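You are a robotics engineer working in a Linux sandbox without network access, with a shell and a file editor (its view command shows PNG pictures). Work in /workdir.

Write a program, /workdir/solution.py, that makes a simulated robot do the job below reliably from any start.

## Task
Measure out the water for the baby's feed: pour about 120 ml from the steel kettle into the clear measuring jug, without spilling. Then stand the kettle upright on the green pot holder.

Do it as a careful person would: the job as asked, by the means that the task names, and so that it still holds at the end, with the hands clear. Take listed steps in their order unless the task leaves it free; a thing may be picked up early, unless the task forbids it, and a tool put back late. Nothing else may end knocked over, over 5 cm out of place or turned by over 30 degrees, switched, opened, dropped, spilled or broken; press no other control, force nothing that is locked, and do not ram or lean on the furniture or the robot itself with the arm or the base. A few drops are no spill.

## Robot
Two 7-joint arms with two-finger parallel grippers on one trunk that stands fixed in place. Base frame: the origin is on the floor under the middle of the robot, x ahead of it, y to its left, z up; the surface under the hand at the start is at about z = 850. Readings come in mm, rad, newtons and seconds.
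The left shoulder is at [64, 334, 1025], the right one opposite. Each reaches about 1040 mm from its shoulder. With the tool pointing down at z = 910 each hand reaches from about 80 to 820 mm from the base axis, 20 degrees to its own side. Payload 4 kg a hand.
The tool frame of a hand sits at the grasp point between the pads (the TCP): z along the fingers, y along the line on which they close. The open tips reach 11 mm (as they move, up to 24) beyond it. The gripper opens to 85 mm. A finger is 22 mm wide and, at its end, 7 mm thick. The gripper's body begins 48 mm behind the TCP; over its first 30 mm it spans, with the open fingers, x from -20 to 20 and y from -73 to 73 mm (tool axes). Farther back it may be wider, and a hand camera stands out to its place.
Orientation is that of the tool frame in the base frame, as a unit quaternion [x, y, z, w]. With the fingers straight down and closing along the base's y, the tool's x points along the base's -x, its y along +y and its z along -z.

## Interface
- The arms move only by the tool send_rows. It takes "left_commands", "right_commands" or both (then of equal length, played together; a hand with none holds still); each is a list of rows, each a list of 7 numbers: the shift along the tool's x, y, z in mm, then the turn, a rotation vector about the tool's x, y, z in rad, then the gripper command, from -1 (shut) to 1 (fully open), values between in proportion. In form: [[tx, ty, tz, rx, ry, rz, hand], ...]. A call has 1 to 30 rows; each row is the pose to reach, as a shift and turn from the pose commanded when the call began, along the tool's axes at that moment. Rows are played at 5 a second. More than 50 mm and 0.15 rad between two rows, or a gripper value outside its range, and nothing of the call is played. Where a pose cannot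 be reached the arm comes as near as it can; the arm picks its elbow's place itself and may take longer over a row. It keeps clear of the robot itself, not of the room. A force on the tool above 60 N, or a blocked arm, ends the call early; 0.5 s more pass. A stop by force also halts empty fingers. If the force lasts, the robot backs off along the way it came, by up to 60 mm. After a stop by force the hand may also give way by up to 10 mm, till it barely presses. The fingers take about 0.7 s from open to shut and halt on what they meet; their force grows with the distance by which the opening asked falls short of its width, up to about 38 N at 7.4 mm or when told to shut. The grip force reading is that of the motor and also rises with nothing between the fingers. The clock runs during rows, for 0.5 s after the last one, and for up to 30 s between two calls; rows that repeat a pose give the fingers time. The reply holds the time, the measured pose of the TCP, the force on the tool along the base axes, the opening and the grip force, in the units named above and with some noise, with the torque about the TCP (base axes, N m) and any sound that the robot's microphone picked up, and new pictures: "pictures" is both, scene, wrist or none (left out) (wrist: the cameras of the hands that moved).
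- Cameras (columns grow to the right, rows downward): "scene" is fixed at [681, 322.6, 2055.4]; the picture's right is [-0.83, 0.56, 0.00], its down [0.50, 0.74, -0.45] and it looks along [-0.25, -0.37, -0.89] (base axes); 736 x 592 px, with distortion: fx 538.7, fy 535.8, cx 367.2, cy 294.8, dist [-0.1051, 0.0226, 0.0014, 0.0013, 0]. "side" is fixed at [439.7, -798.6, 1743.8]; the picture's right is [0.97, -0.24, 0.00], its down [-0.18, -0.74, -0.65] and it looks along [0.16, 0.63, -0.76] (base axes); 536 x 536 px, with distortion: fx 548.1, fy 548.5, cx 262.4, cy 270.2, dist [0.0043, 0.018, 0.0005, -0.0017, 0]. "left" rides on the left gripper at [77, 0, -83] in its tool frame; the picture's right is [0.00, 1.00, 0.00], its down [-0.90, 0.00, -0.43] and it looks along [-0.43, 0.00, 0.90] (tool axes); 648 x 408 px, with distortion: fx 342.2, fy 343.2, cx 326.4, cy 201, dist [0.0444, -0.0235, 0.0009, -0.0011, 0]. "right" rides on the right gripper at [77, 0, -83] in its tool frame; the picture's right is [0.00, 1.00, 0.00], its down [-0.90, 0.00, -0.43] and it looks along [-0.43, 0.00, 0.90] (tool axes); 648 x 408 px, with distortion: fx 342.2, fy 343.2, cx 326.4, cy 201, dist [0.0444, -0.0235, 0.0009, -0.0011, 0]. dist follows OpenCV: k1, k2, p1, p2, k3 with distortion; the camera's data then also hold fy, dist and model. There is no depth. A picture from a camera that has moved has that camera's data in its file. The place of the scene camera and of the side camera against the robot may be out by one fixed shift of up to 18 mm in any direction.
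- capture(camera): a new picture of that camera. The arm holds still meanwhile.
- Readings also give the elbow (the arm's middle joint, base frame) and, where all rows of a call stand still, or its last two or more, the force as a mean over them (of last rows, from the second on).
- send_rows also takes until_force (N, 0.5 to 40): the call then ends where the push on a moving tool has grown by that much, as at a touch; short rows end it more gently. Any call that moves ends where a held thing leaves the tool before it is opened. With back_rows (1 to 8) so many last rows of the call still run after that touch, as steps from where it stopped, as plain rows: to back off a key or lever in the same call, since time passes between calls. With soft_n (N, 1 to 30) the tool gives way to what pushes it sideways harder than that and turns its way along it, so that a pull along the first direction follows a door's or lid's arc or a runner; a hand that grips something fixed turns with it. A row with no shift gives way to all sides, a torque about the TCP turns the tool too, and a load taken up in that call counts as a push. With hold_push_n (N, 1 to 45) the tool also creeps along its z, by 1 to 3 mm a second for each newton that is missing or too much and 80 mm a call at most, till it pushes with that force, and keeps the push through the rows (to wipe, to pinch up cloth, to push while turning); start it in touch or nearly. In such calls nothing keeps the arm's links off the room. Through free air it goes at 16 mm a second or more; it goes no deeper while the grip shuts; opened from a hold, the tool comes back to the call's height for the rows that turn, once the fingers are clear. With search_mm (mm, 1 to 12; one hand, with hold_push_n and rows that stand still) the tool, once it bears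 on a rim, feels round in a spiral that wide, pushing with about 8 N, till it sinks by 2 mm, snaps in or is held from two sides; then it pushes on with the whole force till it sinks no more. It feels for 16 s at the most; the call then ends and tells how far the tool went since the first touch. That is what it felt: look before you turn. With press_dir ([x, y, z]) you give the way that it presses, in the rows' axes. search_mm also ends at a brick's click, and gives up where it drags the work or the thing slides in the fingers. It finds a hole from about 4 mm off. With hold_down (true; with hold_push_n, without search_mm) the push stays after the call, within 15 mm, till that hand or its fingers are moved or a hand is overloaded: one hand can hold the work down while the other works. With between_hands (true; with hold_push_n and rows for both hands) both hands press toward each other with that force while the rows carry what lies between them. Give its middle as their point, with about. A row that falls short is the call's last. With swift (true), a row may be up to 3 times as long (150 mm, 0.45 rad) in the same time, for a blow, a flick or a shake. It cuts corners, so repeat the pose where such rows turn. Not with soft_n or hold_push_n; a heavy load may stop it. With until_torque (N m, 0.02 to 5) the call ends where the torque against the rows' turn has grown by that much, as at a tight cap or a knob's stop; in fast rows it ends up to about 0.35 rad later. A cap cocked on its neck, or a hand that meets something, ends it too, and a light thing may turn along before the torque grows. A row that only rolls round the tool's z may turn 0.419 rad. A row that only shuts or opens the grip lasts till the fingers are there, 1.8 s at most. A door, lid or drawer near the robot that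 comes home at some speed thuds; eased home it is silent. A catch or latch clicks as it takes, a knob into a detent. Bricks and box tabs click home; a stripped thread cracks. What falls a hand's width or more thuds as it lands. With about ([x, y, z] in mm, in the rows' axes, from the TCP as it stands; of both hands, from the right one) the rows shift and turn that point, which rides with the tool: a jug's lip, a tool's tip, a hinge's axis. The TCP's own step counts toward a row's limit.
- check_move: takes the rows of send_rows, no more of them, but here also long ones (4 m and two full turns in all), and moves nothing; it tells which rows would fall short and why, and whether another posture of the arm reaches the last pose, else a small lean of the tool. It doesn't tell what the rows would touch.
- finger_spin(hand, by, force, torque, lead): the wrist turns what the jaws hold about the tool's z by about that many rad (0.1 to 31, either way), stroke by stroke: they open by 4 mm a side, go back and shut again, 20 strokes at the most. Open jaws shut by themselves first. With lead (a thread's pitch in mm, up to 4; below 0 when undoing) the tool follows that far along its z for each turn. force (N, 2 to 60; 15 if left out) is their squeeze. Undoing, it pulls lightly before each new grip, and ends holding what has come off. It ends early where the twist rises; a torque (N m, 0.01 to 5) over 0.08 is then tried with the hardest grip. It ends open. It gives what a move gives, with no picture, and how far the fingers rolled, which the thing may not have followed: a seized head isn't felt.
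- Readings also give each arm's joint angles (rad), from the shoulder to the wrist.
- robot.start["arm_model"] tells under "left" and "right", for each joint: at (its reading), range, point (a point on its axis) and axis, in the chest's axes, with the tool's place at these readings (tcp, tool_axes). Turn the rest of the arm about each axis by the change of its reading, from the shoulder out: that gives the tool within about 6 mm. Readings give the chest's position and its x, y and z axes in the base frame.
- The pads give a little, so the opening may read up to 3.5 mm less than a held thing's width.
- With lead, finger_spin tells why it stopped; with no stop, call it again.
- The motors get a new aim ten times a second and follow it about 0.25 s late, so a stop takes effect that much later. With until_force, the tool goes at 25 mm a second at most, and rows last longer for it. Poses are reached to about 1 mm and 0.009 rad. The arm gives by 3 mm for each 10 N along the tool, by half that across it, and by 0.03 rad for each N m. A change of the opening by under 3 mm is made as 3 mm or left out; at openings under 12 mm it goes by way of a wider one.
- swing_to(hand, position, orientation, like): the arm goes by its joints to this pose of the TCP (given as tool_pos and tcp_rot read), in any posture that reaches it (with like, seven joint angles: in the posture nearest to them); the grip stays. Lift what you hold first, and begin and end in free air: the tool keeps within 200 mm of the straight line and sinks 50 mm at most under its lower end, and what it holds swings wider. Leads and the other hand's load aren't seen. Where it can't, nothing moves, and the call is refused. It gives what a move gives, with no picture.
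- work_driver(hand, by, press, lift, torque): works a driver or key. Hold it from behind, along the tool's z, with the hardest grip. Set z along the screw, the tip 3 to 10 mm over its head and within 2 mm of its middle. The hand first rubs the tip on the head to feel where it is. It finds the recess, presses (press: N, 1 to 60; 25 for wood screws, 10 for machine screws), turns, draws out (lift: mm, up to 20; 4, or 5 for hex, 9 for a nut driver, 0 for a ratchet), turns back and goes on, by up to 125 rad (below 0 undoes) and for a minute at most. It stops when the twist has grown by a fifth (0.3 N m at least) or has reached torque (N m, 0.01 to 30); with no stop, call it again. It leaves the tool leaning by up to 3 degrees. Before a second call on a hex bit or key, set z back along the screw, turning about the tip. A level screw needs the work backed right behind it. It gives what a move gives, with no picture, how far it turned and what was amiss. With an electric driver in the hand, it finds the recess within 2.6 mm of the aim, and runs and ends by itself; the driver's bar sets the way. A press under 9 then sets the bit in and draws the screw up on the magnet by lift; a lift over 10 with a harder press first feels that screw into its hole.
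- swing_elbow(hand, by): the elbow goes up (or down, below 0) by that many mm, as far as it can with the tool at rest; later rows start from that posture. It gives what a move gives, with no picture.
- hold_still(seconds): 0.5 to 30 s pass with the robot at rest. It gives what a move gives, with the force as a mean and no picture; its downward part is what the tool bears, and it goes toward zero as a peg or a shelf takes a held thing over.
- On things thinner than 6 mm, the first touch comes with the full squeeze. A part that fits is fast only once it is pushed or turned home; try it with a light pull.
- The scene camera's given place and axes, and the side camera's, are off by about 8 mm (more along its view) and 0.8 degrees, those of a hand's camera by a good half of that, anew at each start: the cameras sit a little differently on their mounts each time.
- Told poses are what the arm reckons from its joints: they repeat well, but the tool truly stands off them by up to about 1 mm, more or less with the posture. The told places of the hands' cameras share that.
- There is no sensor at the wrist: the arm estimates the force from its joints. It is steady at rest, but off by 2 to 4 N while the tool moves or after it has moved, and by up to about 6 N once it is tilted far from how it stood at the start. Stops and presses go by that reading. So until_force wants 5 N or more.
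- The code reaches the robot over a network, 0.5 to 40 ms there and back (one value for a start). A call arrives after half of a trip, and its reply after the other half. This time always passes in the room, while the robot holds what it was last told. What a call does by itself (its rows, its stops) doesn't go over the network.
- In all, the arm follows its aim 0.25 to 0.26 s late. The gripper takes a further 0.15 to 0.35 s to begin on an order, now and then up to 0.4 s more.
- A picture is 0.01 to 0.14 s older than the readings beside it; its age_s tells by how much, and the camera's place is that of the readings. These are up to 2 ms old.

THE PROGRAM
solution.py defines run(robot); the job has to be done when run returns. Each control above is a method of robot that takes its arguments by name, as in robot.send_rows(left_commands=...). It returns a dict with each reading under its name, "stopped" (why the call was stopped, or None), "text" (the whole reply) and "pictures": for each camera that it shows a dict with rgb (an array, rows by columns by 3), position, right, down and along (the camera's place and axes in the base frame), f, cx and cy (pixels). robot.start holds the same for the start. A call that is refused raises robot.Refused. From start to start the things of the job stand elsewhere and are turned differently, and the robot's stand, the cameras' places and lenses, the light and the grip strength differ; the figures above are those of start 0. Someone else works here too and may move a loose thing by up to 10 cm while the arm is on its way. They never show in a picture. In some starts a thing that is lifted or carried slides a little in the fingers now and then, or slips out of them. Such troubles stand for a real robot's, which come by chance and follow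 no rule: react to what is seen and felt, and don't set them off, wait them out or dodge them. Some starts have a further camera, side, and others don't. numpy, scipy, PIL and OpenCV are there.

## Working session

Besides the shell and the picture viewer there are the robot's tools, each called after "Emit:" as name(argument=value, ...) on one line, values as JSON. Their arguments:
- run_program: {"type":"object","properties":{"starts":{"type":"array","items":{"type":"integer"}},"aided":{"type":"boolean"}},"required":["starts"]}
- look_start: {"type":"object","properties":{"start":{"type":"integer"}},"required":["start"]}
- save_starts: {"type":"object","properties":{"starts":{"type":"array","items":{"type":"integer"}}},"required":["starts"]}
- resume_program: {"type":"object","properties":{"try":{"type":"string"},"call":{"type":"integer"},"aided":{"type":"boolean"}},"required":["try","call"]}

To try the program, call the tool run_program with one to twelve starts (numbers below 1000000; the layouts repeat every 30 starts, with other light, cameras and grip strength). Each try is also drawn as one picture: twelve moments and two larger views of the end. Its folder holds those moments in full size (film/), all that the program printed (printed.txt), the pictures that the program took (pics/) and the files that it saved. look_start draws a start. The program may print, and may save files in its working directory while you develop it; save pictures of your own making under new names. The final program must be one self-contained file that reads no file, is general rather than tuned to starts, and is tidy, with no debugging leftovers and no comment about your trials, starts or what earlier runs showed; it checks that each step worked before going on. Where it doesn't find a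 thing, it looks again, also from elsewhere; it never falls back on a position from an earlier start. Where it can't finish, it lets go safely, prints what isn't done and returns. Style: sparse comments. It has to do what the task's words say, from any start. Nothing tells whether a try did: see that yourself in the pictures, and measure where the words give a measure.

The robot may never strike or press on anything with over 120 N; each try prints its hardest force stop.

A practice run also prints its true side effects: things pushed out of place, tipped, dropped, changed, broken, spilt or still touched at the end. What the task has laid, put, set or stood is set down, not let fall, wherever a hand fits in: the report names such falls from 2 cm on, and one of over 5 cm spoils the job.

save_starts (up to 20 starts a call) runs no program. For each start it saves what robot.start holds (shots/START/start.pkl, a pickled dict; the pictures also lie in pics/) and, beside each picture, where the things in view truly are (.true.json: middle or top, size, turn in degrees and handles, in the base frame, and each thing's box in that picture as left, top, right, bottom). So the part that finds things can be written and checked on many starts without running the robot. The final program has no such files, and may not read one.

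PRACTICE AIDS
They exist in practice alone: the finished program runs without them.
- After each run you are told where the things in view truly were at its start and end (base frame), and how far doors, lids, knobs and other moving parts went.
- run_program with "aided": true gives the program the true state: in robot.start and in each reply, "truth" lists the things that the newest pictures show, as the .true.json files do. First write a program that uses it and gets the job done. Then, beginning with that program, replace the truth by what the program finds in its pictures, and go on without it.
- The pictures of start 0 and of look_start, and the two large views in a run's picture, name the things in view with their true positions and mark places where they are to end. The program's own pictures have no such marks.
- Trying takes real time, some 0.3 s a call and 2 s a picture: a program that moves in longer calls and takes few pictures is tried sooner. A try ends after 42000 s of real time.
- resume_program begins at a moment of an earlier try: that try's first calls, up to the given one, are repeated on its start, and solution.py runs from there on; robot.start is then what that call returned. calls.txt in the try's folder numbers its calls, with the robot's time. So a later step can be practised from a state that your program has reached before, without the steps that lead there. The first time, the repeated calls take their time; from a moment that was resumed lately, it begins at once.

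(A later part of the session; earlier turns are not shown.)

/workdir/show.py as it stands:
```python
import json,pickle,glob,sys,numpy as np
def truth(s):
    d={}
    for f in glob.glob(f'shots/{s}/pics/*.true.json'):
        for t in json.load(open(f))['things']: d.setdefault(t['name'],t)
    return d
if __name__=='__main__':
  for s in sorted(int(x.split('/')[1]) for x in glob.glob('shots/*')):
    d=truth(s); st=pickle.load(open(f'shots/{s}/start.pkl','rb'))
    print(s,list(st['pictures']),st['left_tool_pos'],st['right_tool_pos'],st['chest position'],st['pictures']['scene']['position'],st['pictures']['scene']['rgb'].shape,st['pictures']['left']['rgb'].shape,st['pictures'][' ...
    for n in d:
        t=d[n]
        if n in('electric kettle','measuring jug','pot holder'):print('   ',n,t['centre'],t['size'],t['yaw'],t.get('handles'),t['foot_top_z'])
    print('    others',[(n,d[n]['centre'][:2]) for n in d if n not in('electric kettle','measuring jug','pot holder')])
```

```bash
cd /workdir; cat src/h_job*
```

```text
# ---------------------------------------------------------------- the job

REST = {hand: np.array([0.85 * np.sign(SHOULDER[hand][1]), -0.2, 0, 1.7, 0, 1.1, 0]) * JOINT_SIGN[hand]
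        for hand in SHOULDER}
THREADING, PINCHING = 58.0, 80.0
SIP_BACK = 7 * DEG
ML_PER_DEG = 24
ENOUGH_ML = TARGET_ML - 7
ATTEMPTS = 10


class Arms:
    """Moves the arms through the room, and keeps track of the things and of how the kettle is held."""

    def __init__(self, robot):
        self.body, self.room = Body(robot), Room()
        self.oriented, self.hold, self.held_gap = False, None, 0.0

    def grip(self, hand):
        return handle_grip(self.hold) if self.hold and self.hold.hand == hand else None

    def sweep(self, hand, trail=()):
        return Sweep(hand, np.array([self.body.joints(hand), *trail]), self.grip(hand))

    def route(self, hand, legs):
        """The best (leg, joints on the way) to the beginning of one of these legs, or None."""
        joints, other = self.body.joints(hand), self.sweep(OTHER[hand])
        legs = sorted(legs, key=lambda leg: leg.cost + 0.2 * np.abs(leg.trail[0] - joints).max())
        nearest = sorted(legs, key=lambda leg: np.linalg.norm(leg.trail[0] - joints))
        for some, detours in ((legs[:40], 4), (legs[:40], 12), (nearest[:40], 12), (legs[:400], 3), (nearest[:20], 60)):
            cost, leg, trail = plan_swing(self.room, hand, joints, some, self.grip(hand), detours, other)
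            if cost < HOPELESS:
                return leg, trail

    def travel(self, hand, legs):
        """Swings the arm to the beginning of one of these legs and returns that leg, or None if there is no way."""
        fault = None
        for _ in range(3):
            route = self.route(hand, legs)
            if not route:
                break
            leg, trail = route
            fault = self.body.swing(hand, trail, 0.45 if self.grip(hand) else 0.9)
            if not fault:
                return leg
            if self.hold:
                self.feel()
            legs = [other for other in legs if other is not leg] or legs
        if fault:
            raise Trouble(f"the {hand} arm did not get there ({fault})")

    def rest(self, *hands):
        for hand in sorted(hands, key=lambda hand: -abs(self.body.tool(hand)[0][1])):
            if not self.grip(hand) and np.abs(self.body.joints(hand) - REST[hand]).max() > 0.2:
                self.travel(hand, [Leg(0, None, REST[hand][None])])

    def withdraw(self, hand):
        """Lets go, and takes the hand back and up."""
        body = self.body
        if body.opening[hand] == SHUT:
            body.grip(hand, THREADING)
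        if body.opening[hand] < OPEN and body.aim[hand][0][2] < COUNTER + 220:
            body.move(hand, backed(body.aim[hand], 75), step=15)
        body.try_move(hand, raised(body.aim[hand]), step=15)
        body.grip(hand, OPEN, 1)

    def spot(self, name, views):
        """The thing's place in these views: near where it was, or else anywhere."""
        near = [(self.room.places[name], 150)] if name in self.room.places else []
        for (around, radius), view in product(near + [(350 * X, 1300)], views):
            place, match = find(view, name, around, radius, allowed=lambda places: self.room.may_stand(name, places))
            if match > GOOD_MATCH[name]:
                return place

    def overview(self):
        """Maps the room by the fixed cameras; a known place gives way only to a clearly different one."""
        room, views = self.room, self.body.fixed_views()
        for name in ("holder", "kettle", "jug"):
            place = self.spot(name, views)
            if place is not None and (name not in room.places or apart(place, room.places[name]) > 25):
                room.put(name, place)
            if name != "holder":
                room.survey(views)
        return views

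    def locate(self, name, camera, around=None, radius=150, least=None):
        """Looks until the thing stands still; returns the last view, or None if it does not show."""
        last = self.room.places[name] if around is None else around
        on_holder = name == "kettle" and "holder" in self.room.places and apart(last, self.room.places["holder"]) < 70
        for _ in range(6):
            view = self.body.view(camera)
            place, match = find(view, name, last, radius, HOLDER_HEIGHT * on_holder)
            if match < (least or GOOD_MATCH[name]):
                return None
            self.room.put(name, place)
            if apart(place, last) < 6:
                return view
            last = place
            self.body.wait(1)

    def look_at(self, name, place):
        """Takes the camera of a free hand over this place, and returns that hand."""
        choices = []
        for hand, other in OTHER.items():
            if not self.grip(hand):
                beside = self.sweep(other) if self.grip(other) else Sweep(other, REST[other][None])
                legs = Lookouts(self.room, hand, name, CLOSE_UP[name], place).beside(beside)
                if legs:
                    choices.append((legs[0].cost + apart(self.body.tool(hand)[0], place) / 1000, hand, legs))
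        for _, hand, legs in sorted(choices):
            self.rest(OTHER[hand])
            if self.travel(hand, legs):
                return hand

    def leads(self, name):
        """Places to look for a thing at: its last one, what the fixed cameras show, then all over the counter."""
        if name in self.room.places:
            yield self.room.places[name]
        self.rest(*SHOULDER)
        place = self.spot(name, self.body.fixed_views())
        if place is not None:
            yield place
        points = GRID[::6, ::6][self.room.footing[::6, ::6] > 60] * [1, 1, 0]
        yield from peaks(points, -apart(points, 500 * X), 280, 12)

    def search(self, name):
        """Places the thing from close by, and returns the hand whose camera is on it."""
        for lead in self.leads(name):
            for _ in range(3):
                hand = self.look_at(name, lead)
                if not hand or not self.locate(name, hand, lead, 260):
                    break
                if apart(self.room.places[name], lead) < 70:
                    return hand
                lead = self.room.places[name]
        raise Trouble(f"the {name} cannot be found")

    def marks(self, name, views, radius=130):
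        """The thing's place in each of these views, or None."""
        fits = [find(view, name, self.room.places[name], radius) for view in views]
        return [place if match > GOOD_MATCH[name] else None for place, match in fits]

    def orient(self):
        """Finds the things, first from afar and then from close by, and aligns the fixed cameras by them."""
        body, room = self.body, self.room
        if not room.layers:
            self.overview()
        self.rest(*SHOULDER)
        earlier = self.overview()
        for name in ("holder", "jug", "kettle"):
            self.search(name)
        self.rest(*SHOULDER)
        for camera, views in zip(body.fixed, zip(earlier, body.fixed_views())):
            sightings = []
            for name, place in room.places.items():
                then, now = self.marks(name, views, 80)
                if then is not None and now is not None and apart(then, now) < 8:
                    sightings.append(standing([now, place], MIDDLE[name])[0])
            body.correction[camera] += fixed_correction(views[1], sightings)
        self.overview()
        self.oriented = True

    def kettle(self):
        return compose(self.body.aim[self.hold.hand], inverse(handle_grip(self.hold)))

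    def tilt(self):
        return np.arctan2(*self.kettle()[1][2, ::2])

    def release(self):
        self.room.put("kettle", place_of(self.kettle()))
        self.hold = None

    def feel(self):
        """The opening of the jaws tells how far they are rolled against the handle, and whether it is still there."""
        gap = self.body.gap(self.hold.hand)
        if gap < 15:
            self.release()
            raise Trouble("the kettle has slipped out of the hand")
        if abs(gap - self.held_gap) > 0.35:
            self.hold = self.hold._replace(roll=np.interp(gap, (21.2, 21.6, 27.4, 40), (5, 8, 22, 42)) * DEG)
            self.held_gap = gap

    def refit(self, *views):
        """Looks how the kettle sits in the jaws, and allows for it if it has slid."""
        self.feel()
        self.hold = track([*views, *self.body.fixed_views()], self.body.tool(self.hold.hand), self.hold)

    def carry(self, *kettle_poses, step=15, **options):
        self.body.move(self.hold.hand, *[compose(pose, handle_grip(self.hold)) for pose in kettle_poses],
                       step=step, **options)
        self.feel()


class Job(Arms):
    def __init__(self, robot):
        super().__init__(robot)
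        self.ml, self.poured, self.regrips = 0.0, False, 0

    def reach(self, hand, grip):
        """Shuts the jaws at this grip; False if the kettle has been moved meanwhile."""
        body, room = self.body, self.room
        planned = room.places["kettle"]
        seen = self.locate("kettle", hand)
        marks, place = self.marks("kettle", body.fixed_views()), room.places["kettle"]
        if not seen and not any(mark is not None and apart(mark, place) < 15 for mark in marks):
            raise Trouble("the kettle is not where it was")
        if apart(place, planned) > 25 or abs(wrap(place[2] - planned[2])) > 12 * DEG:
            self.search("kettle")
            return False
        _, before, at = approach(standing(place), grip)
        body.move(hand, before, step=20)
        shifts = [apart(then, now) for then, now in zip(marks, self.marks("kettle", body.fixed_views()))
                  if then is not None and now is not None]
        if min(shifts, default=0) > 9:
            self.withdraw(hand)
            self.search("kettle")
            return False
        body.grip(hand, THREADING if threaded(grip) else PINCHING)
        body.move(hand, at, step=10, until_force=15)
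        body.grip(hand, SHUT, 7)
        if not 19 < body.gap(hand) < (35 if threaded(grip) else 50):
            raise Trouble("the jaws have missed the handle")
        return True

    def go_to_kettle(self, legs):
        for hand in dict.fromkeys(leg.choice[0] for leg in legs):
            self.rest(OTHER[hand])
            leg = self.travel(hand, [leg for leg in legs if leg.choice[0] == hand])
            if leg:
                return leg.choice

    def tow_kettle(self):
        choice = self.go_to_kettle(plan_tow(self.room, not self.poured))
        if not choice:
            raise Trouble("no hand can take the kettle where it stands")
        hand, grip, route = choice
        if self.reach(hand, grip):
            self.body.move(hand, *[compose(pose, grip) for pose in slide(route)[1:]], step=10, turn=0.06)
            self.room.put("kettle", route[-1])
            self.body.grip(hand, THREADING if threaded(grip) else PINCHING)
            self.withdraw(hand)
            self.search("kettle")

    def take_kettle(self):
        hold = self.go_to_kettle(plan_grasp(self.room, not self.poured))
        if not hold:
            self.tow_kettle()
        elif self.reach(hold.hand, handle_grip(hold)):
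            self.hold, self.held_gap, place = hold, 0.0, self.room.places["kettle"]
            self.room.remove("kettle")
            self.carry(standing(place, 25), step=4)
            self.carry(standing(place, CARRY_HEIGHT))
            self.refit()

    def tip(self, way, tilt, turn):
        tilts = np.linspace(self.tilt(), tilt, 2 + int(abs(tilt - self.tilt()) / 0.1))[1:]
        self.carry(*[pour_pose(self.room.places["jug"], *way, t) for t in tilts], step=12, turn=turn)

    def watch(self, gauge, eye):
        view = self.body.view(eye)
        if not gauge.jug_in_place(view):
            raise Trouble("the jug has been moved")
        return view

    def follow(self, view):
        self.refit(view)
        if self.wants_regrip(17):
            raise Trouble("the handle is sliding out of the jaws")

    def seek_flow(self, way, gauge, eye):
        """Tips the kettle step by step until the first drops show in the jug."""
        self.tip(way, 0, 0.03)
        self.tip(way, 20 * DEG, 0.04)
        view = self.watch(gauge, eye)
        grain = gauge.speckle(view)
        for _ in range(60):
            if gauge.speckle(view) > 1.7 * grain or gauge.read(view) or self.tilt() > MAX_TILT:
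                break
            self.follow(view)
            self.tip(way, self.tilt() + (4 if self.tilt() < 52 * DEG else 2.5) * DEG, 0.02)
            view = self.watch(gauge, eye)

    def measure(self, gauge, eye):
        """Reads the level into self.ml, twice if it says that this is enough, and returns the view."""
        for _ in range(2):
            self.body.wait(1.5)
            view = self.watch(gauge, eye)
            level = gauge.read(view)
            if level is None or level < ENOUGH_ML:
                break
        self.ml = self.ml if level is None else level
        return view

    def sip(self, way, gauge, eye):
        """Pours in short portions and reads the level after each. Part of a portion still follows with the next."""
        tilt = self.tilt()
        for _ in range(40):
            before = self.ml
            self.tip(way, tilt - SIP_BACK, 0.05)
            view = self.measure(gauge, eye)
            if self.ml >= ENOUGH_ML or tilt > MAX_TILT + 5 * DEG:
                return
            self.follow(view)
            wanted = min(0.75 * (TARGET_ML - self.ml), 42) - np.clip((self.ml - before) / 4, -4, 10)
            tilt = min(tilt, self.tilt() + SIP_BACK) + (wanted + 3 * (self.ml < before + 3)) / ML_PER_DEG * DEG
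            self.tip(way, tilt, 0.03)
            self.body.wait(2.5)

    def set_up_gauge(self, eye, lookouts):
        """Takes the free hand's camera to where it shows the jug well; None if the jug has been moved."""
        room, planned, checked, gauge = self.room, self.room.places["jug"], False, None
        for _ in range(4):
            lookout = self.travel(eye, lookouts)
            if not lookout:
                return gauge
            self.body.wait(2)
            gauge = Gauge(self.body.view(eye), room.places["jug"], self.ml)
            if not gauge.found and not checked:
                self.search("jug")
                if apart(room.places["jug"], planned) > 12:
                    return None
                checked, gauge = True, None
            elif gauge.found and not gauge.dazzled(GRID[disc(planned, 330) & (room.footing > 10)]):
                return gauge
            lookouts = [other for other in lookouts if abs(wrap(other.choice - lookout.choice)) > 20 * DEG] or lookouts
        return gauge

    def pour(self):
        room, hand = self.room, self.hold.hand
        eye, planned = OTHER[hand], room.places["jug"]
        self.rest(eye)
        lookouts = Lookouts(room, eye, "jug", POURING)
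        leg = self.travel(hand, pour_legs(room, self.hold, pour_options(room), lookouts))
        gauge = leg and self.set_up_gauge(eye, lookouts.beside(self.sweep(hand, leg.trail), leg.choice[0] + np.pi))
        if not gauge:
            return self.refit() if apart(room.places["jug"], planned) > 12 else self.put_aside()
        self.refit(gauge.before)
        if self.wants_regrip():
            return None
        try:
            self.seek_flow(leg.choice, gauge, eye)
            self.sip(leg.choice, gauge, eye)
            self.poured = True
        finally:
            self.tip_back(leg.choice)
        self.measure(gauge, eye)

    def tip_back(self, way):
        for _ in range(10):
            if self.hold and self.tilt() > 3 * DEG:
                self.tip(way, max(self.tilt() - 15 * DEG, 0), 0.05)

    def holder_moved(self, cameras):
        before = self.room.places["holder"]
        any(self.locate("holder", camera) for camera in cameras)
        return apart(self.room.places["holder"], before) > 20

    def land(self, place, height, eyes=()):
        """Lowers the kettle until it touches what is under it, and lets go."""
        body, hand = self.body, self.hold.hand
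        for above in (height + 50, height + 25):
            self.refit(*map(body.view, eyes))
            self.carry(standing(place, above))
        if height and self.holder_moved([*eyes, *body.fixed]):
            return self.carry(standing(place, CARRY_HEIGHT))
        for _ in range(4):
            left = self.kettle()[0][2] - COUNTER - height
            if not body.try_move(hand, shifted(body.aim[hand], -(left + 25) * Z), step=2, until_force=7):
                raise Trouble("the kettle has found nothing to stand on")
            self.feel()
            if self.kettle()[0][2] - COUNTER - height < 6:
                break
        self.release()
        self.withdraw(hand)
        self.rest(*eyes)
        camera = self.search("kettle")
        if height:
            self.locate("holder", camera, least=0.28)

    def put_aside(self):
        """Stands the kettle on the counter, to take it up again in another way."""
        self.rest(*SHOULDER)
        for legs in staging_legs(self.room, self.hold, place_of(self.kettle()), not self.poured):
            leg = self.travel(self.hold.hand, legs)
            if leg:
                return self.land(leg.choice, 0)
        raise Trouble("there is no place to stand the kettle")

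    def put_on_holder(self):
        room, hand = self.room, self.hold.hand
        eye = OTHER[hand]
        self.rest(eye)
        self.refit()
        if self.wants_regrip():
            return None
        leg = self.travel(hand, holder_legs(room, self.hold))
        if not leg:
            return self.put_aside()
        lookouts = Lookouts(room, eye, "holder", LANDING).beside(self.sweep(hand, leg.trail))
        eyes = [eye] if self.travel(eye, lookouts) else []
        if not self.holder_moved([*eyes, *self.body.fixed]):
            self.land((*room.places["holder"][:2], leg.choice[2]), HOLDER_HEIGHT, eyes)

    def wants_regrip(self, limit=10):
        """Whether the handle has slid towards the fingertips, or far along the jaws."""
        across, along = self.hold.slip[1:3]
        return self.regrips < 3 and (-self.hold.side * across > limit or abs(along) > 3 * limit)

    def settled(self):
        places = self.room.places
        return self.poured and not self.hold and apart(places["kettle"], places["holder"]) < 35

    def back_off(self):
        """Gets both hands into free air, the kettle upright."""
        self.body.wait(1)
        if self.hold:
            self.feel()
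            self.carry(standing(place_of(self.kettle()), CARRY_HEIGHT))
        for hand in SHOULDER:
            if not self.grip(hand):
                self.withdraw(hand)

    def work(self):
        if not self.oriented:
            self.orient()
        elif not self.hold:
            self.search("kettle")
        for _ in range(20):
            if self.settled():
                return self.rest(*SHOULDER)
            if not self.hold:
                self.take_kettle()
            elif self.wants_regrip():
                self.regrips += 1
                self.put_aside()
            elif self.poured:
                self.put_on_holder()
            else:
                self.pour()
        raise Trouble("the job does not get on")

    def give_up(self):
        self.back_off()
        if self.hold:
            self.put_aside()
        self.rest(*SHOULDER)


def attempt(*steps):
    """Runs the steps; returns what went wrong, or None."""
    try:
        for step in steps:
            step()
    except Trouble as trouble:
        print(f"Trouble: {trouble}.")
        return str(trouble)


def run(robot):
    job = Job(robot)
    troubles = [attempt(job.work)]
    while troubles[-1] and troubles.count(troubles[-1]) < 4 and len(troubles) < ATTEMPTS:
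        troubles.append(attempt(job.back_off, job.work))
    if troubles[-1] and attempt(job.give_up):
        attempt(job.give_up)
    print(f"The jug holds about {job.ml:.0f} ml.")
    if abs(job.ml - TARGET_ML) > 15:
        print(f"Not done: that is not the {TARGET_ML} ml asked for.")
    if not job.settled():
        print("Not done: the kettle does not stand on the pot holder.")
```

View /workdir/runs/027_start325/film.png

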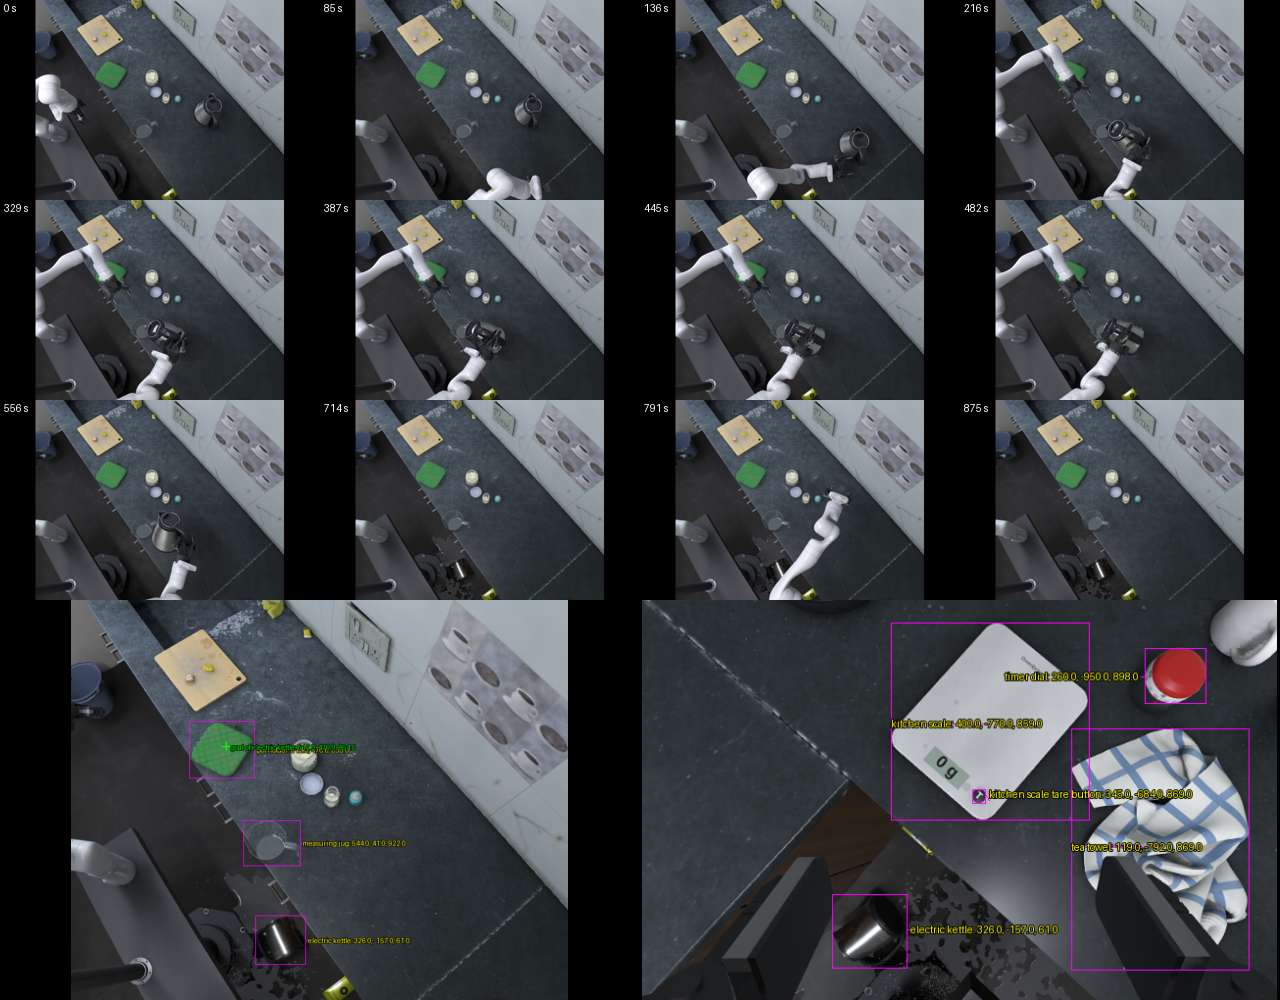

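```bash
cd /workdir; sed -n 1,90p runs/027_start325/calls.txt | paste - - - ; echo; sed -n 335,400p runs/027_start325/calls.txt | paste - - -; cat src/e_room*; cat dev/lib.py
```

```text
1 0.8 s capture	2 0.8 s capture	3 16.6 s swing_to
4 19.6 s swing_to	5 22.7 s swing_to	6 25.9 s swing_to
7 29.1 s swing_to	8 32.3 s swing_to	9 32.3 s capture
10 32.4 s capture	11 39.0 s swing_to	12 39.0 s capture
13 40.7 s hold_still	14 40.7 s capture	15 43.5 s swing_to
16 43.5 s capture	17 46.4 s hold_still	18 46.4 s capture
19 50.5 s swing_to	20 50.5 s capture	21 53.9 s hold_still
22 53.9 s capture	23 58.8 s swing_to	24 60.6 s swing_to
25 60.6 s capture	26 60.6 s capture	27 64.0 s capture
28 64.0 s capture	29 85.1 s swing_to	30 88.3 s swing_to
31 88.3 s capture	32 89.4 s capture	33 89.5 s capture
34 92.8 s send_rows	35 92.8 s capture	36 92.8 s capture
37 95.8 s send_rows	38 99.3 s send_rows	39 102.0 s send_rows
40 107.4 s send_rows	41 109.3 s send_rows	42 111.0 s send_rows
43 113.6 s send_rows	44 114.7 s send_rows	45 116.2 s swing_to
46 116.2 s capture	47 125.8 s swing_to	48 128.8 s swing_to
49 132.0 s swing_to	50 132.0 s capture	51 133.1 s capture
52 133.1 s capture	53 136.1 s send_rows	54 136.1 s capture
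55 136.1 s capture	56 138.9 s send_rows	57 142.4 s send_rows
58 144.9 s send_rows	59 147.6 s send_rows	60 150.3 s send_rows
61 150.3 s capture	62 150.3 s capture	63 153.9 s swing_to
64 156.5 s swing_to	65 158.5 s swing_to	66 160.5 s swing_to
67 161.8 s swing_to	68 165.2 s swing_to	69 166.9 s swing_to
70 169.4 s hold_still	71 169.4 s capture	72 170.3 s capture
73 170.3 s capture	74 172.9 s send_rows	75 175.8 s send_rows
76 175.8 s capture	77 175.8 s capture	78 175.8 s capture
79 178.3 s send_rows	80 178.3 s capture	81 178.3 s capture
82 178.3 s capture	83 181.0 s send_rows	84 181.0 s capture
85 181.0 s capture	86 181.0 s capture	87 184.1 s send_rows
88 184.1 s capture	89 185.4 s send_rows	90 187.4 s hold_still

335 520.6 s hold_still	336 520.6 s capture	337 520.6 s capture
338 520.6 s capture	339 524.1 s send_rows	340 527.1 s hold_still
341 528.8 s send_rows	342 530.8 s hold_still	343 530.8 s capture
344 532.8 s hold_still	345 532.8 s capture	346 534.5 s send_rows
347 536.2 s send_rows	348 538.0 s send_rows	349 539.7 s send_rows
350 542.0 s send_rows	351 545.5 s send_rows	352 547.0 s send_rows
353 549.0 s hold_still	354 549.0 s capture	355 551.0 s hold_still
356 551.0 s capture	357 554.3 s swing_to	358 555.8 s swing_to
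359 555.8 s capture	360 555.9 s capture	361 561.5 s swing_to
362 564.1 s swing_to	363 566.1 s swing_to	364 567.9 s swing_to
365 569.6 s swing_to	366 571.4 s swing_to	367 573.4 s swing_to
368 573.4 s capture	369 573.5 s capture	370 579.6 s send_rows
371 579.6 s capture	372 579.6 s capture	373 583.5 s send_rows
374 584.8 s send_rows	375 586.0 s send_rows	376 587.2 s send_rows
377 588.4 s send_rows	378 590.1 s send_rows	379 591.8 s send_rows
380 594.9 s send_rows	381 596.2 s send_rows	382 598.8 s swing_to
383 598.8 s capture	384 603.7 s swing_to	385 606.9 s swing_to
386 609.4 s swing_to	387 609.4 s capture	388 609.4 s capture
389 618.1 s swing_to	390 618.1 s capture	391 622.9 s swing_to
392 625.2 s swing_to	393 625.2 s capture	394 629.0 s swing_to
395 631.9 s swing_to	396 631.9 s capture	397 635.8 s swing_to
398 635.8 s capture	399 639.9 s swing_to	400 639.9 s capture


# ---------------------------------------------------------------- free space

CELL = 5.0
GRID = plane(np.arange(-600, 1500, CELL), np.arange(-1400, 1100, CELL))
# Outlines as upright posts: offset towards the handle, radius, height.
POSTS = {"kettle": ((0, 85, 60), (0, 70, 195), (-60, 22, 195), (85, 24, 195), (116, 24, 195)),
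         "jug": ((0, 61, 146), (-58, 16, 146), (72, 14, 146), (90, 14, 146)),
         "holder": ((0, 115, 14),)}


def disc(centre, radius):
    return apart(GRID, centre) < radius


def distance_to(mask):
    return cv2.distanceTransform((~mask).astype(np.uint8), cv2.DIST_L2, 5) * CELL


def lookup(grid, points):
    cell = np.clip(np.rint((points[..., :2] - GRID[0, 0, :2]) / CELL).astype(int), 0, np.array(grid.shape) - 1)
    return grid[cell[..., 0], cell[..., 1]]


def behind_edge(border, places):
    """How far each cell lies behind the counter's front: the longest straight border between robot and things."""
    lines = []
    for normal in heading(np.arange(-90, 90, 0.5) * DEG):
        nearest = min(place @ normal for place in places)
        votes = np.histogram(GRID[border] @ normal, nearest + np.arange(-350, -20, CELL))[0]
        votes = np.convolve(votes, [1, 1, 1], "same")
        lines.append((votes.max(), nearest - 350 + CELL * votes.argmax(), normal))
    _, offset, normal = max(lines, key=lambda line: line[0])
    return GRID @ normal - offset


class Room:
    """Where the things stand, as (x, y, yaw), and how far it is from anywhere to an obstacle."""

    def __init__(self):
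        self.places, self.layers = {}, {}
        self.footing, self.off_counter = np.zeros((2, *GRID.shape[:2]))

    def put(self, name, place):
        self.places[name] = np.asarray(place, float)
        posts = [(disc(standing(place)[0] + offset * heading(place[2]), radius), top)
                 for offset, radius, top in POSTS[name]]
        self.layers[name] = [(distance_to(np.any([m for m, t in posts if t == top], 0)), top)
                             for top in {t for _, t in posts}]

    def remove(self, name):
        del self.places[name], self.layers[name]

    def may_stand(self, name, places):
        """Which of these places are on the counter; the jug's must not be taken by something else."""
        free = [apart(places, p) > 110 for other, p in self.places.items() if name == "jug" != other]
        return np.all([lookup(self.off_counter, places) < 200, *free], 0)

    def survey(self, views):
        """Wide even patches are bare; the rest is clutter. No wall stands within the counter's hull."""
        anchors = list(self.places.values()) or [550 * X]
        around = np.any([disc(p, 200) & ~disc(p, 140) for p in anchors], 0)
        seen, bare, counter = np.zeros((3, *GRID.shape[:2]), bool)
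        inside = disc(SHOULDER["left"], 600) | disc(SHOULDER["right"], 600)
        for view in views:
            pixels = view.project(GRID)
            colour = np.log(cv2.medianBlur(view.sample(view.rgb, pixels), 5) + np.float32(12))
            even = cv2.morphologyEx(colour, cv2.MORPH_GRADIENT, np.ones((3, 3))).max(2) < 0.16
            patches, count = ndimage.label(ndimage.binary_opening(even & view.covers(pixels), iterations=2))
            counter |= patches == 1 + np.bincount(patches[around], minlength=count + 2)[1:].argmax()
            bare |= counter | (patches > 0) & (np.bincount(patches.ravel())[patches] > 2500)
            seen |= view.covers(pixels)
            for name, place in self.places.items():
                for (offset, radius, top), share in product(POSTS[name], (0, 0.5, 1)):
                    point = standing(place, top * share)[0] + offset * heading(place[2])
                    stretch = (view.eye[2] - COUNTER) / (view.eye[2] - point[2])
                    bare |= disc(view.eye + (point - view.eye) * stretch, radius * stretch + 25)
                    inside |= disc(point, radius + 15)
        self.off_counter = distance_to(counter)
        cells = np.argwhere(inside | counter)[:, ::-1]
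        hull = cv2.fillConvexPoly(np.zeros(inside.shape, np.uint8), cv2.convexHull(cells.astype(np.int32)), 1)
        amid, behind = distance_to(self.off_counter > 160) > 175, GRID[..., 0] < 220
        robot = behind & (np.abs(GRID[..., 1]) < 470)
        clutter = ndimage.binary_opening(~bare & ~robot & (amid | ~seen | behind), iterations=3)
        taken = np.any([disc(p, 70) for p in anchors], 0)
        top = ndimage.binary_fill_holes(distance_to(distance_to(counter | taken) > 60) > 60)
        self.footing = np.minimum(distance_to(~top), behind_edge(~even & (self.off_counter < 20), anchors))
        remote = ~np.any([disc(p, 450) for p in [*anchors, 200 * X]], 0)
        self.layers["room"] = [(distance_to((hull == 0) | disc(-20 * X, 140)), 2000),
                               (distance_to(clutter), 100), (distance_to(clutter & remote), 200)]

    def clearance(self, centres, radii, ignore=()):
        """The smallest gap between these balls (..., m, 3) and the room."""
        height = centres[..., 2] - COUNTER
        gap = height + 500 * ("counter" in ignore)
        for name, layers in self.layers.items():
            for distance, top in layers if name not in ignore else ():
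                gap = np.minimum(gap, np.hypot(lookup(distance, centres), np.maximum(height - top, 0)))
        return (gap - radii).min(-1)
import sys,pickle,time,glob,json
sys.path.insert(0,'/workdir')
for f in sorted(glob.glob('/workdir/src/[a-y]_*.py')): exec(compile(open(f).read(),f,'exec'))
from show import truth
np.set_printoptions(precision=2,suppress=True,linewidth=170)
def start(s): return pickle.load(open(f'/workdir/shots/{s}/start.pkl','rb'))
def places(T):
    k,j,p=T.get('electric kettle'),T.get('measuring jug'),T.get('pot holder'); out=[]
    for t,d in((k,27.5),(j,14.5),(p,0)):
        if t is None: out.append(None); continue
        a=t['yaw']*DEG; out.append(np.r_[np.array(t['centre'][:2])-(d*heading(a)[:2] if d else 9.5*heading(a+np.pi/2)[:2]),a])
    return out
def gam(im,g=.7): return (255*(np.clip(im,0,255)/255.)**g).astype(np.uint8)
def savepng(n,im): cv2.imwrite(n,np.ascontiguousarray(im[...,::-1]))
def tile(ims,cols,out='/workdir/pics/m.png'):
    ims=[np.dstack([i]*3) if i.ndim==2 else i for i in ims]
    h=max(i.shape[0] for i in ims); w=max(i.shape[1] for i in ims); o=np.zeros((h*((len(ims)+cols-1)//cols),w*cols,3),np.uint8)
    for k,i in enumerate(ims): o[k//cols*h:k//cols*h+i.shape[0],k%cols*w:k%cols*w+i.shape[1]]=i
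    savepng(out,o)
def label(im,t): 
    im=np.ascontiguousarray(im); cv2.putText(im,str(t),(3,14),0,.5,(255,255,0),1); return im
def room_of(s):
    room=Room()
    for n,p in zip(('kettle','jug','holder'),places(truth(s))): room.put(n,p)
    room.survey([View(start(s)['pictures']['scene'])]); return room
def why(room,hand,trail,ignore=('kettle',)):
    B=arm_balls(hand,trail); out={}
    h=B[...,2]-COUNTER; g=h-ARM_RADII; out['counter']=(int(g.min()),*map(int,np.unravel_index(g.argmin(),g.shape)))
    for n,L in room.layers.items():
        if n in ignore: continue
        for d,top in L:
            g=np.hypot(lookup(d,B),np.maximum(h-top,0))-ARM_RADII
            out[f'{n}{top}']=(int(g.min()),*map(int,np.unravel_index(g.argmin(),g.shape)))
    sl=np.minimum(trail-JOINT_MIN,JOINT_MAX-trail)
    return {k:v for k,v in out.items() if v[0]<45},'slack',sl.min(0),'q6',np.abs(trail[:,5]).min().round(2),'stride',np.abs(np.diff(trail,axis=0)).max().round(2),'E',B[:,17,2].min().round()
def tool_of(r,h): return np.array(r[h+'_tool_pos'],float),Rotation.from_quat(r[h+'_tcp_rot']).as_matrix()
def draw(v,pts,box=None,z=3,g=.7,col=(255,0,0),im=None):
    uv=v.project(pts).reshape(-1,2)
    if box is None:
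        ok=uv[v.covers(uv)]; lo=np.maximum(ok.min(0)-15,0).astype(int); hi=(ok.max(0)+15).astype(int); box=(*lo,*hi)
    c=cv2.resize(gam(v.rgb if im is None else im,g)[box[1]:box[3],box[0]:box[2]],None,fx=z,fy=z,interpolation=cv2.INTER_CUBIC)
    for p in (uv-box[:2]+.5)*z-.5: cv2.circle(c,(int(round(p[0])),int(round(p[1]))),1,col,-1)
    return c
def grid(im,r1,r2,s,step=20):
    im=np.ascontiguousarray(im).copy()
    for x in range(int(np.ceil(r1[0]/step)*step),int(r1[1]),step):
        u=int(round((x-r1[0])/s)); im[::5,u]=(255,255,0); cv2.putText(im,str(x),(u+1,10),0,.35,(255,0,0))
    for y in range(int(np.ceil(r2[0]/step)*step),int(r2[1]),step):
        v=min(int(round((r2[1]-y)/s)),im.shape[0]-1); im[v,::5]=(255,255,0); cv2.putText(im,str(y),(1,v-1),0,.35,(255,0,0))
    return im
def ortho(v,o,e1,e2,r1,r2,s=.5,g=.7,step=20):
    a=np.arange(r1[0],r1[1],s); b=np.arange(r2[1],r2[0],-s)
    uv=v.project(o+a[None,:,None]*e1+b[:,None,None]*e2).astype(np.float32)
    im=gam(cv2.remap(v.rgb,uv[...,0],uv[...,1],cv2.INTER_CUBIC),g)
    return grid(im,r1,r2,s,step) if step else im
def log(run): return pickle.load(open(glob.glob(f'/workdir/runs/{run:03d}_*/log.pkl')[0],'rb'))
def views(run):
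    L=log(run); st=L[0][2]; m={h:calibrate(st['pictures'][h],tool_of(st,h)) for h in OTHER}; m.update(scene=np.zeros(3),side=np.zeros(3)); out=[]; last=dict(st)
    for t,n,r,T in L:
        if n=='capture':
            (c,p),=r['pictures'].items(); v=View(p,m[c]); v.tag,v.cam,v.T,v.r,v.run=t,c,T,dict(last),run; v.now={x['name'] for x in r.get('truth',[])}; out.append(v)
        else: last.update(r)
    return out
def torques(h,q,load=0,moment=None):
    (p,R),pts,ax=forward(h,q); S,E,W=pts[0],pts[3],pts[5]; u,f,z=unit(E-S),unit(W-E),R[:,2]
    ms=[(1.1636,S+100*u,1),(1.1636,S+328*u,2),(.93,E+75*f,3),(.678,E+272*f,4),(.678,W+45*z,5),(.5,W+136*z,6),(1.05,W+217*z,6),(load/9.81,p,6)]
    return np.array([sum(np.dot(ax[j],np.cross((c-pts[j])/1000,-9.81*m*Z)) for m,c,k in ms if k>=j) for j in range(7)])
def log(run,s='*'): return pickle.load(open(glob.glob(f'/workdir/runs/{run:03d}_start{s}/log.pkl')[0],'rb'))
def views(run,s='*'):
    L=log(run,s); st=L[0][2]; m={h:calibrate(st['pictures'][h],tool_of(st,h)) for h in OTHER}; m.update(scene=np.zeros(3),side=np.zeros(3)); out=[]; last=dict(st)
    for t,n,r,T in L:
        if n=='capture':
            (c,p),=r['pictures'].items(); v=View(p,m[c]); v.tag,v.cam,v.T,v.r,v.run=t,c,T,dict(last),(run,s); v.now={x['name']:x for x in r.get('truth',[])}; out.append(v)
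        else: last.update(r)
    return out

def log(run,s='*'):
    L=pickle.load(open(glob.glob(f'/workdir/runs/{run:03d}_start{s}/log.pkl')[0],'rb'))
    for x in L:
        for p in x[2].get('pictures',{}).values():
            if isinstance(p['rgb'],bytes): p['rgb']=cv2.imdecode(np.frombuffer(p['rgb'],np.uint8),1)
    return L
def unwrapj(v,jug,s=.2,rng=(-70,70),zs=(-6,42),im=None,da=.5):
    foot=standing(jug)[0]; a0=bearing(v.eye-foot); a=a0+np.arange(*rng,da)*DEG; z=np.arange(zs[1],zs[0],-s)
    P=foot+(46.5+.07*(z[:,None,None]-3.5))*heading(a)+z[:,None,None]*Z
    uv=v.project(P).astype(np.float32); return cv2.remap(v.rgb if im is None else im,uv[...,0],uv[...,1],cv2.INTER_CUBIC)
def stretch(im):
    im=im.astype(float); lo,hi=np.percentile(im,(1,99.5)); return np.clip((im-lo)/(hi-lo)*255,0,255).astype(np.uint8)

def views(run,s='*',tags=None):
    import os
    d=glob.glob(f'/workdir/runs/{run:03d}_start{s}')[0]; L=pickle.load(open(d+'/log.pkl','rb')); st=L[0][2]
    def dec(p):
        if isinstance(p['rgb'],bytes): p['rgb']=cv2.imdecode(np.frombuffer(p['rgb'],np.uint8),1)
        return p
    if not os.path.exists(d+'/mount.pkl'): pickle.dump({h:hand_correction(dec(st['pictures'][h]),tool_of(st,h)) for h in OTHER},open(d+'/mount.pkl','wb'))
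    m={h:np.r_[x,0,0,0][:6] for h,x in pickle.load(open(d+'/mount.pkl','rb')).items()}; m.update(scene=np.zeros(6),side=np.zeros(6)); out=[]; last=dict(st)
    for t,n,r,T in L:
        if n=='capture':
            if tags and t not in tags: continue
            (c,p),=r['pictures'].items(); v=View(dec(p),m[c]); v.tag,v.cam,v.T,v.r,v.run=t,c,T,dict(last),(run,s); v.now={x['name']:x for x in r.get('truth',[])}; out.append(v)
            if c in OTHER: v.mask_fingers(tool_of(last,c),last[c+'_finger_gap'])
        else: last.update(r)
    return out
R20=[(20,s) for s in (0,2,7,15,21,26)]
def allviews(runs,*tags): return [v for r in runs for v in views(*r,tags)]
from scipy.optimize import least_squares
exec(open('/workdir/dev/aid.py').read().split('from scipy.optimize import least_squares')[1].split('def hook')[0])
NAMES=('kettle','jug','holder')
def overlay(v,name,pose,z=2,size=None):
    o=OUTLINES[name]; eye=((v.eye-pose[0])@pose[1])[None]
    f=(unit(eye-o.middles)*o.normals).sum(-1)>0.05
    S=o.strokes[f].reshape(-1,3)
    if o.cone: S=np.r_[S,o.flanks(eye).reshape(-1,3)]
    P=placed(pose,S); uv=v.project(P); ok=uv[v.covers(uv)]
    if not len(ok): return np.zeros((50,50,3),np.uint8)
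    lo=np.maximum(ok.min(0)-15,0).astype(int); hi=(ok.max(0)+15).astype(int)
    if size: z=size/max(hi-lo)
    return draw(v,P,(*lo,*hi),z)
def perr(name,p,t):
    d=p-t; d[2]=(wrap(4*d[2])/4 if name=='holder' else wrap(d[2]))/DEG; return d.round(1)
def posediff(e,t):
    d=compose(inverse(e),t); P=np.array([LIP,[0,0,0],GRIP_POINT])
    w=placed(d,P)-P
    return 'rot %s lip %s foot %s grip %s'%((Rotation.from_matrix(d[1]).as_rotvec()/DEG).round().astype(int),*w.round().astype(int))
def pviews(run,s):
    """the gauge's views: before, last of seek, sips, final"""
    d=glob.glob(f'/workdir/runs/{run:03d}_start{s}')[0]; L=pickle.load(open(d+'/log.pkl','rb')); out=[]; last={}
    for i,(t,n,r,T) in enumerate(L):
        if n!='capture': last.update(r); continue
        (c,p),=r['pictures'].items()
        if c in OTHER and t.endswith(('pour/locate','pour/set_up_gauge','watch')):
            p=dict(p); p['rgb']=cv2.imdecode(np.frombuffer(p['rgb'],np.uint8),1); v=View(p,r['job']['corr'][c]); v.mask_fingers(tool_of(last,c),last[c+'_finger_gap'])
            v.tag,v.i,v.T,v.jug,v.clock=t,i,T,r['job']['places'].get('jug'),last['clock']
            if not t.endswith('watch'): out=[]
            out.append(v)
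    return out
def pours():
    """(name, jug, [before, dry..., wet...]) as light views, cached"""
    import os
    out=[]
    for d in sorted(glob.glob('/workdir/runs/02[0-9]_*')+glob.glob('/workdir/runs/0[3-9][0-9]_*')):
        run,s=int(d.split('/')[-1][:3]),int(d.split('start')[-1]); f=d+'/pour.pkl'
        if not os.path.exists(d+'/log.pkl'): continue
        if not os.path.exists(f):
            if run==20:
                V=views(20,s,('empty','seek','sip','poured'))
                if not V: continue
                jug=places(V[0].T)[1]; jug=find(V[0],'jug',jug,30)[0]
                W=[V[0]]+[v for v in V if v.tag=='seek'][-2:]+[v for v in V if v.tag in('sip','poured')]
            else:
                V=pviews(run,s); seek=[v for v in V if 'seek' in v.tag]
                if not seek: pickle.dump(None,open(f,'wb')); continue
                jug=V[-1].jug; W=[V[0]]+seek[-2:]+[v for v in V[1:] if 'seek' not in v.tag]
            pickle.dump((jug,[({**v.picture,'rgb':cv2.imencode('.png',v.rgb)[1].tobytes()},v.eye,v.axes,v.tag) for v in W]),open(f,'wb'))
        x=pickle.load(open(f,'rb'))
        if x is None: continue
        W=[]
        for p,e,a,t in x[1]:
            v=View({**p,'rgb':cv2.imdecode(np.frombuffer(p['rgb'],np.uint8),1)}); v.eye,v.axes,v.tag=e,a,t; W.append(v)
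        out.append((f'{run}/{s}',x[0],W))
    return out
def refits(run,s):
    """each refit: dict(i, tag, views, expected, true, hold, gap)"""
    d=glob.glob(f'/workdir/runs/{run:03d}_start{s}')[0]; L=pickle.load(open(d+'/log.pkl','rb')); out=[]; last={}; eye=None; cur=[]
    for i,(t,n,r,T) in enumerate(L):
        if n!='capture': last.update(r); eye=None; cur=[]; continue
        (c,p),=r['pictures'].items(); x=(c,p,r['job']['corr'][c],{k:last[k] for k in last if k.startswith(('left_','right_'))},r.get('truth',[]))
        if c in OTHER: eye=x
        elif t.endswith('refit'):
            cur.append(x)
            if len(cur)==2:
                X_=([eye] if eye else [])+cur; hold=Hold(*r['job']['hold']); TT={q['name']:q for y in X_ for q in y[4]}
                out.append(dict(i=i,tag=t,run=f'{run}/{s}',raw=[y[:4] for y in X_],hold=hold,aim=r['job']['aim'][hold.hand],tool=tool_of(last,hold.hand),gap=last[hold.hand+'_finger_gap'],jug=r['job']['places'].get('jug'),clock=last['clock'],
                    force=last[hold.hand+'_wrist_force'],moment=last[hold.hand+'_moment'],true=true_pose(TT) if 'electric kettle' in TT else None)); cur=[]
    return out
def mkviews(f):
    V=[]
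    for c,p,corr,last in f['raw']:
        v=View({**p,'rgb':cv2.imdecode(np.frombuffer(p['rgb'],np.uint8),1)},corr); v.cam=c
        if c in OTHER: v.mask_fingers(tool_of(last,c),last[c+'_finger_gap'])
        V.append(v)
    return V
def expected_of(f): return compose(f['aim'],inverse(handle_grip(f['hold'])))
```

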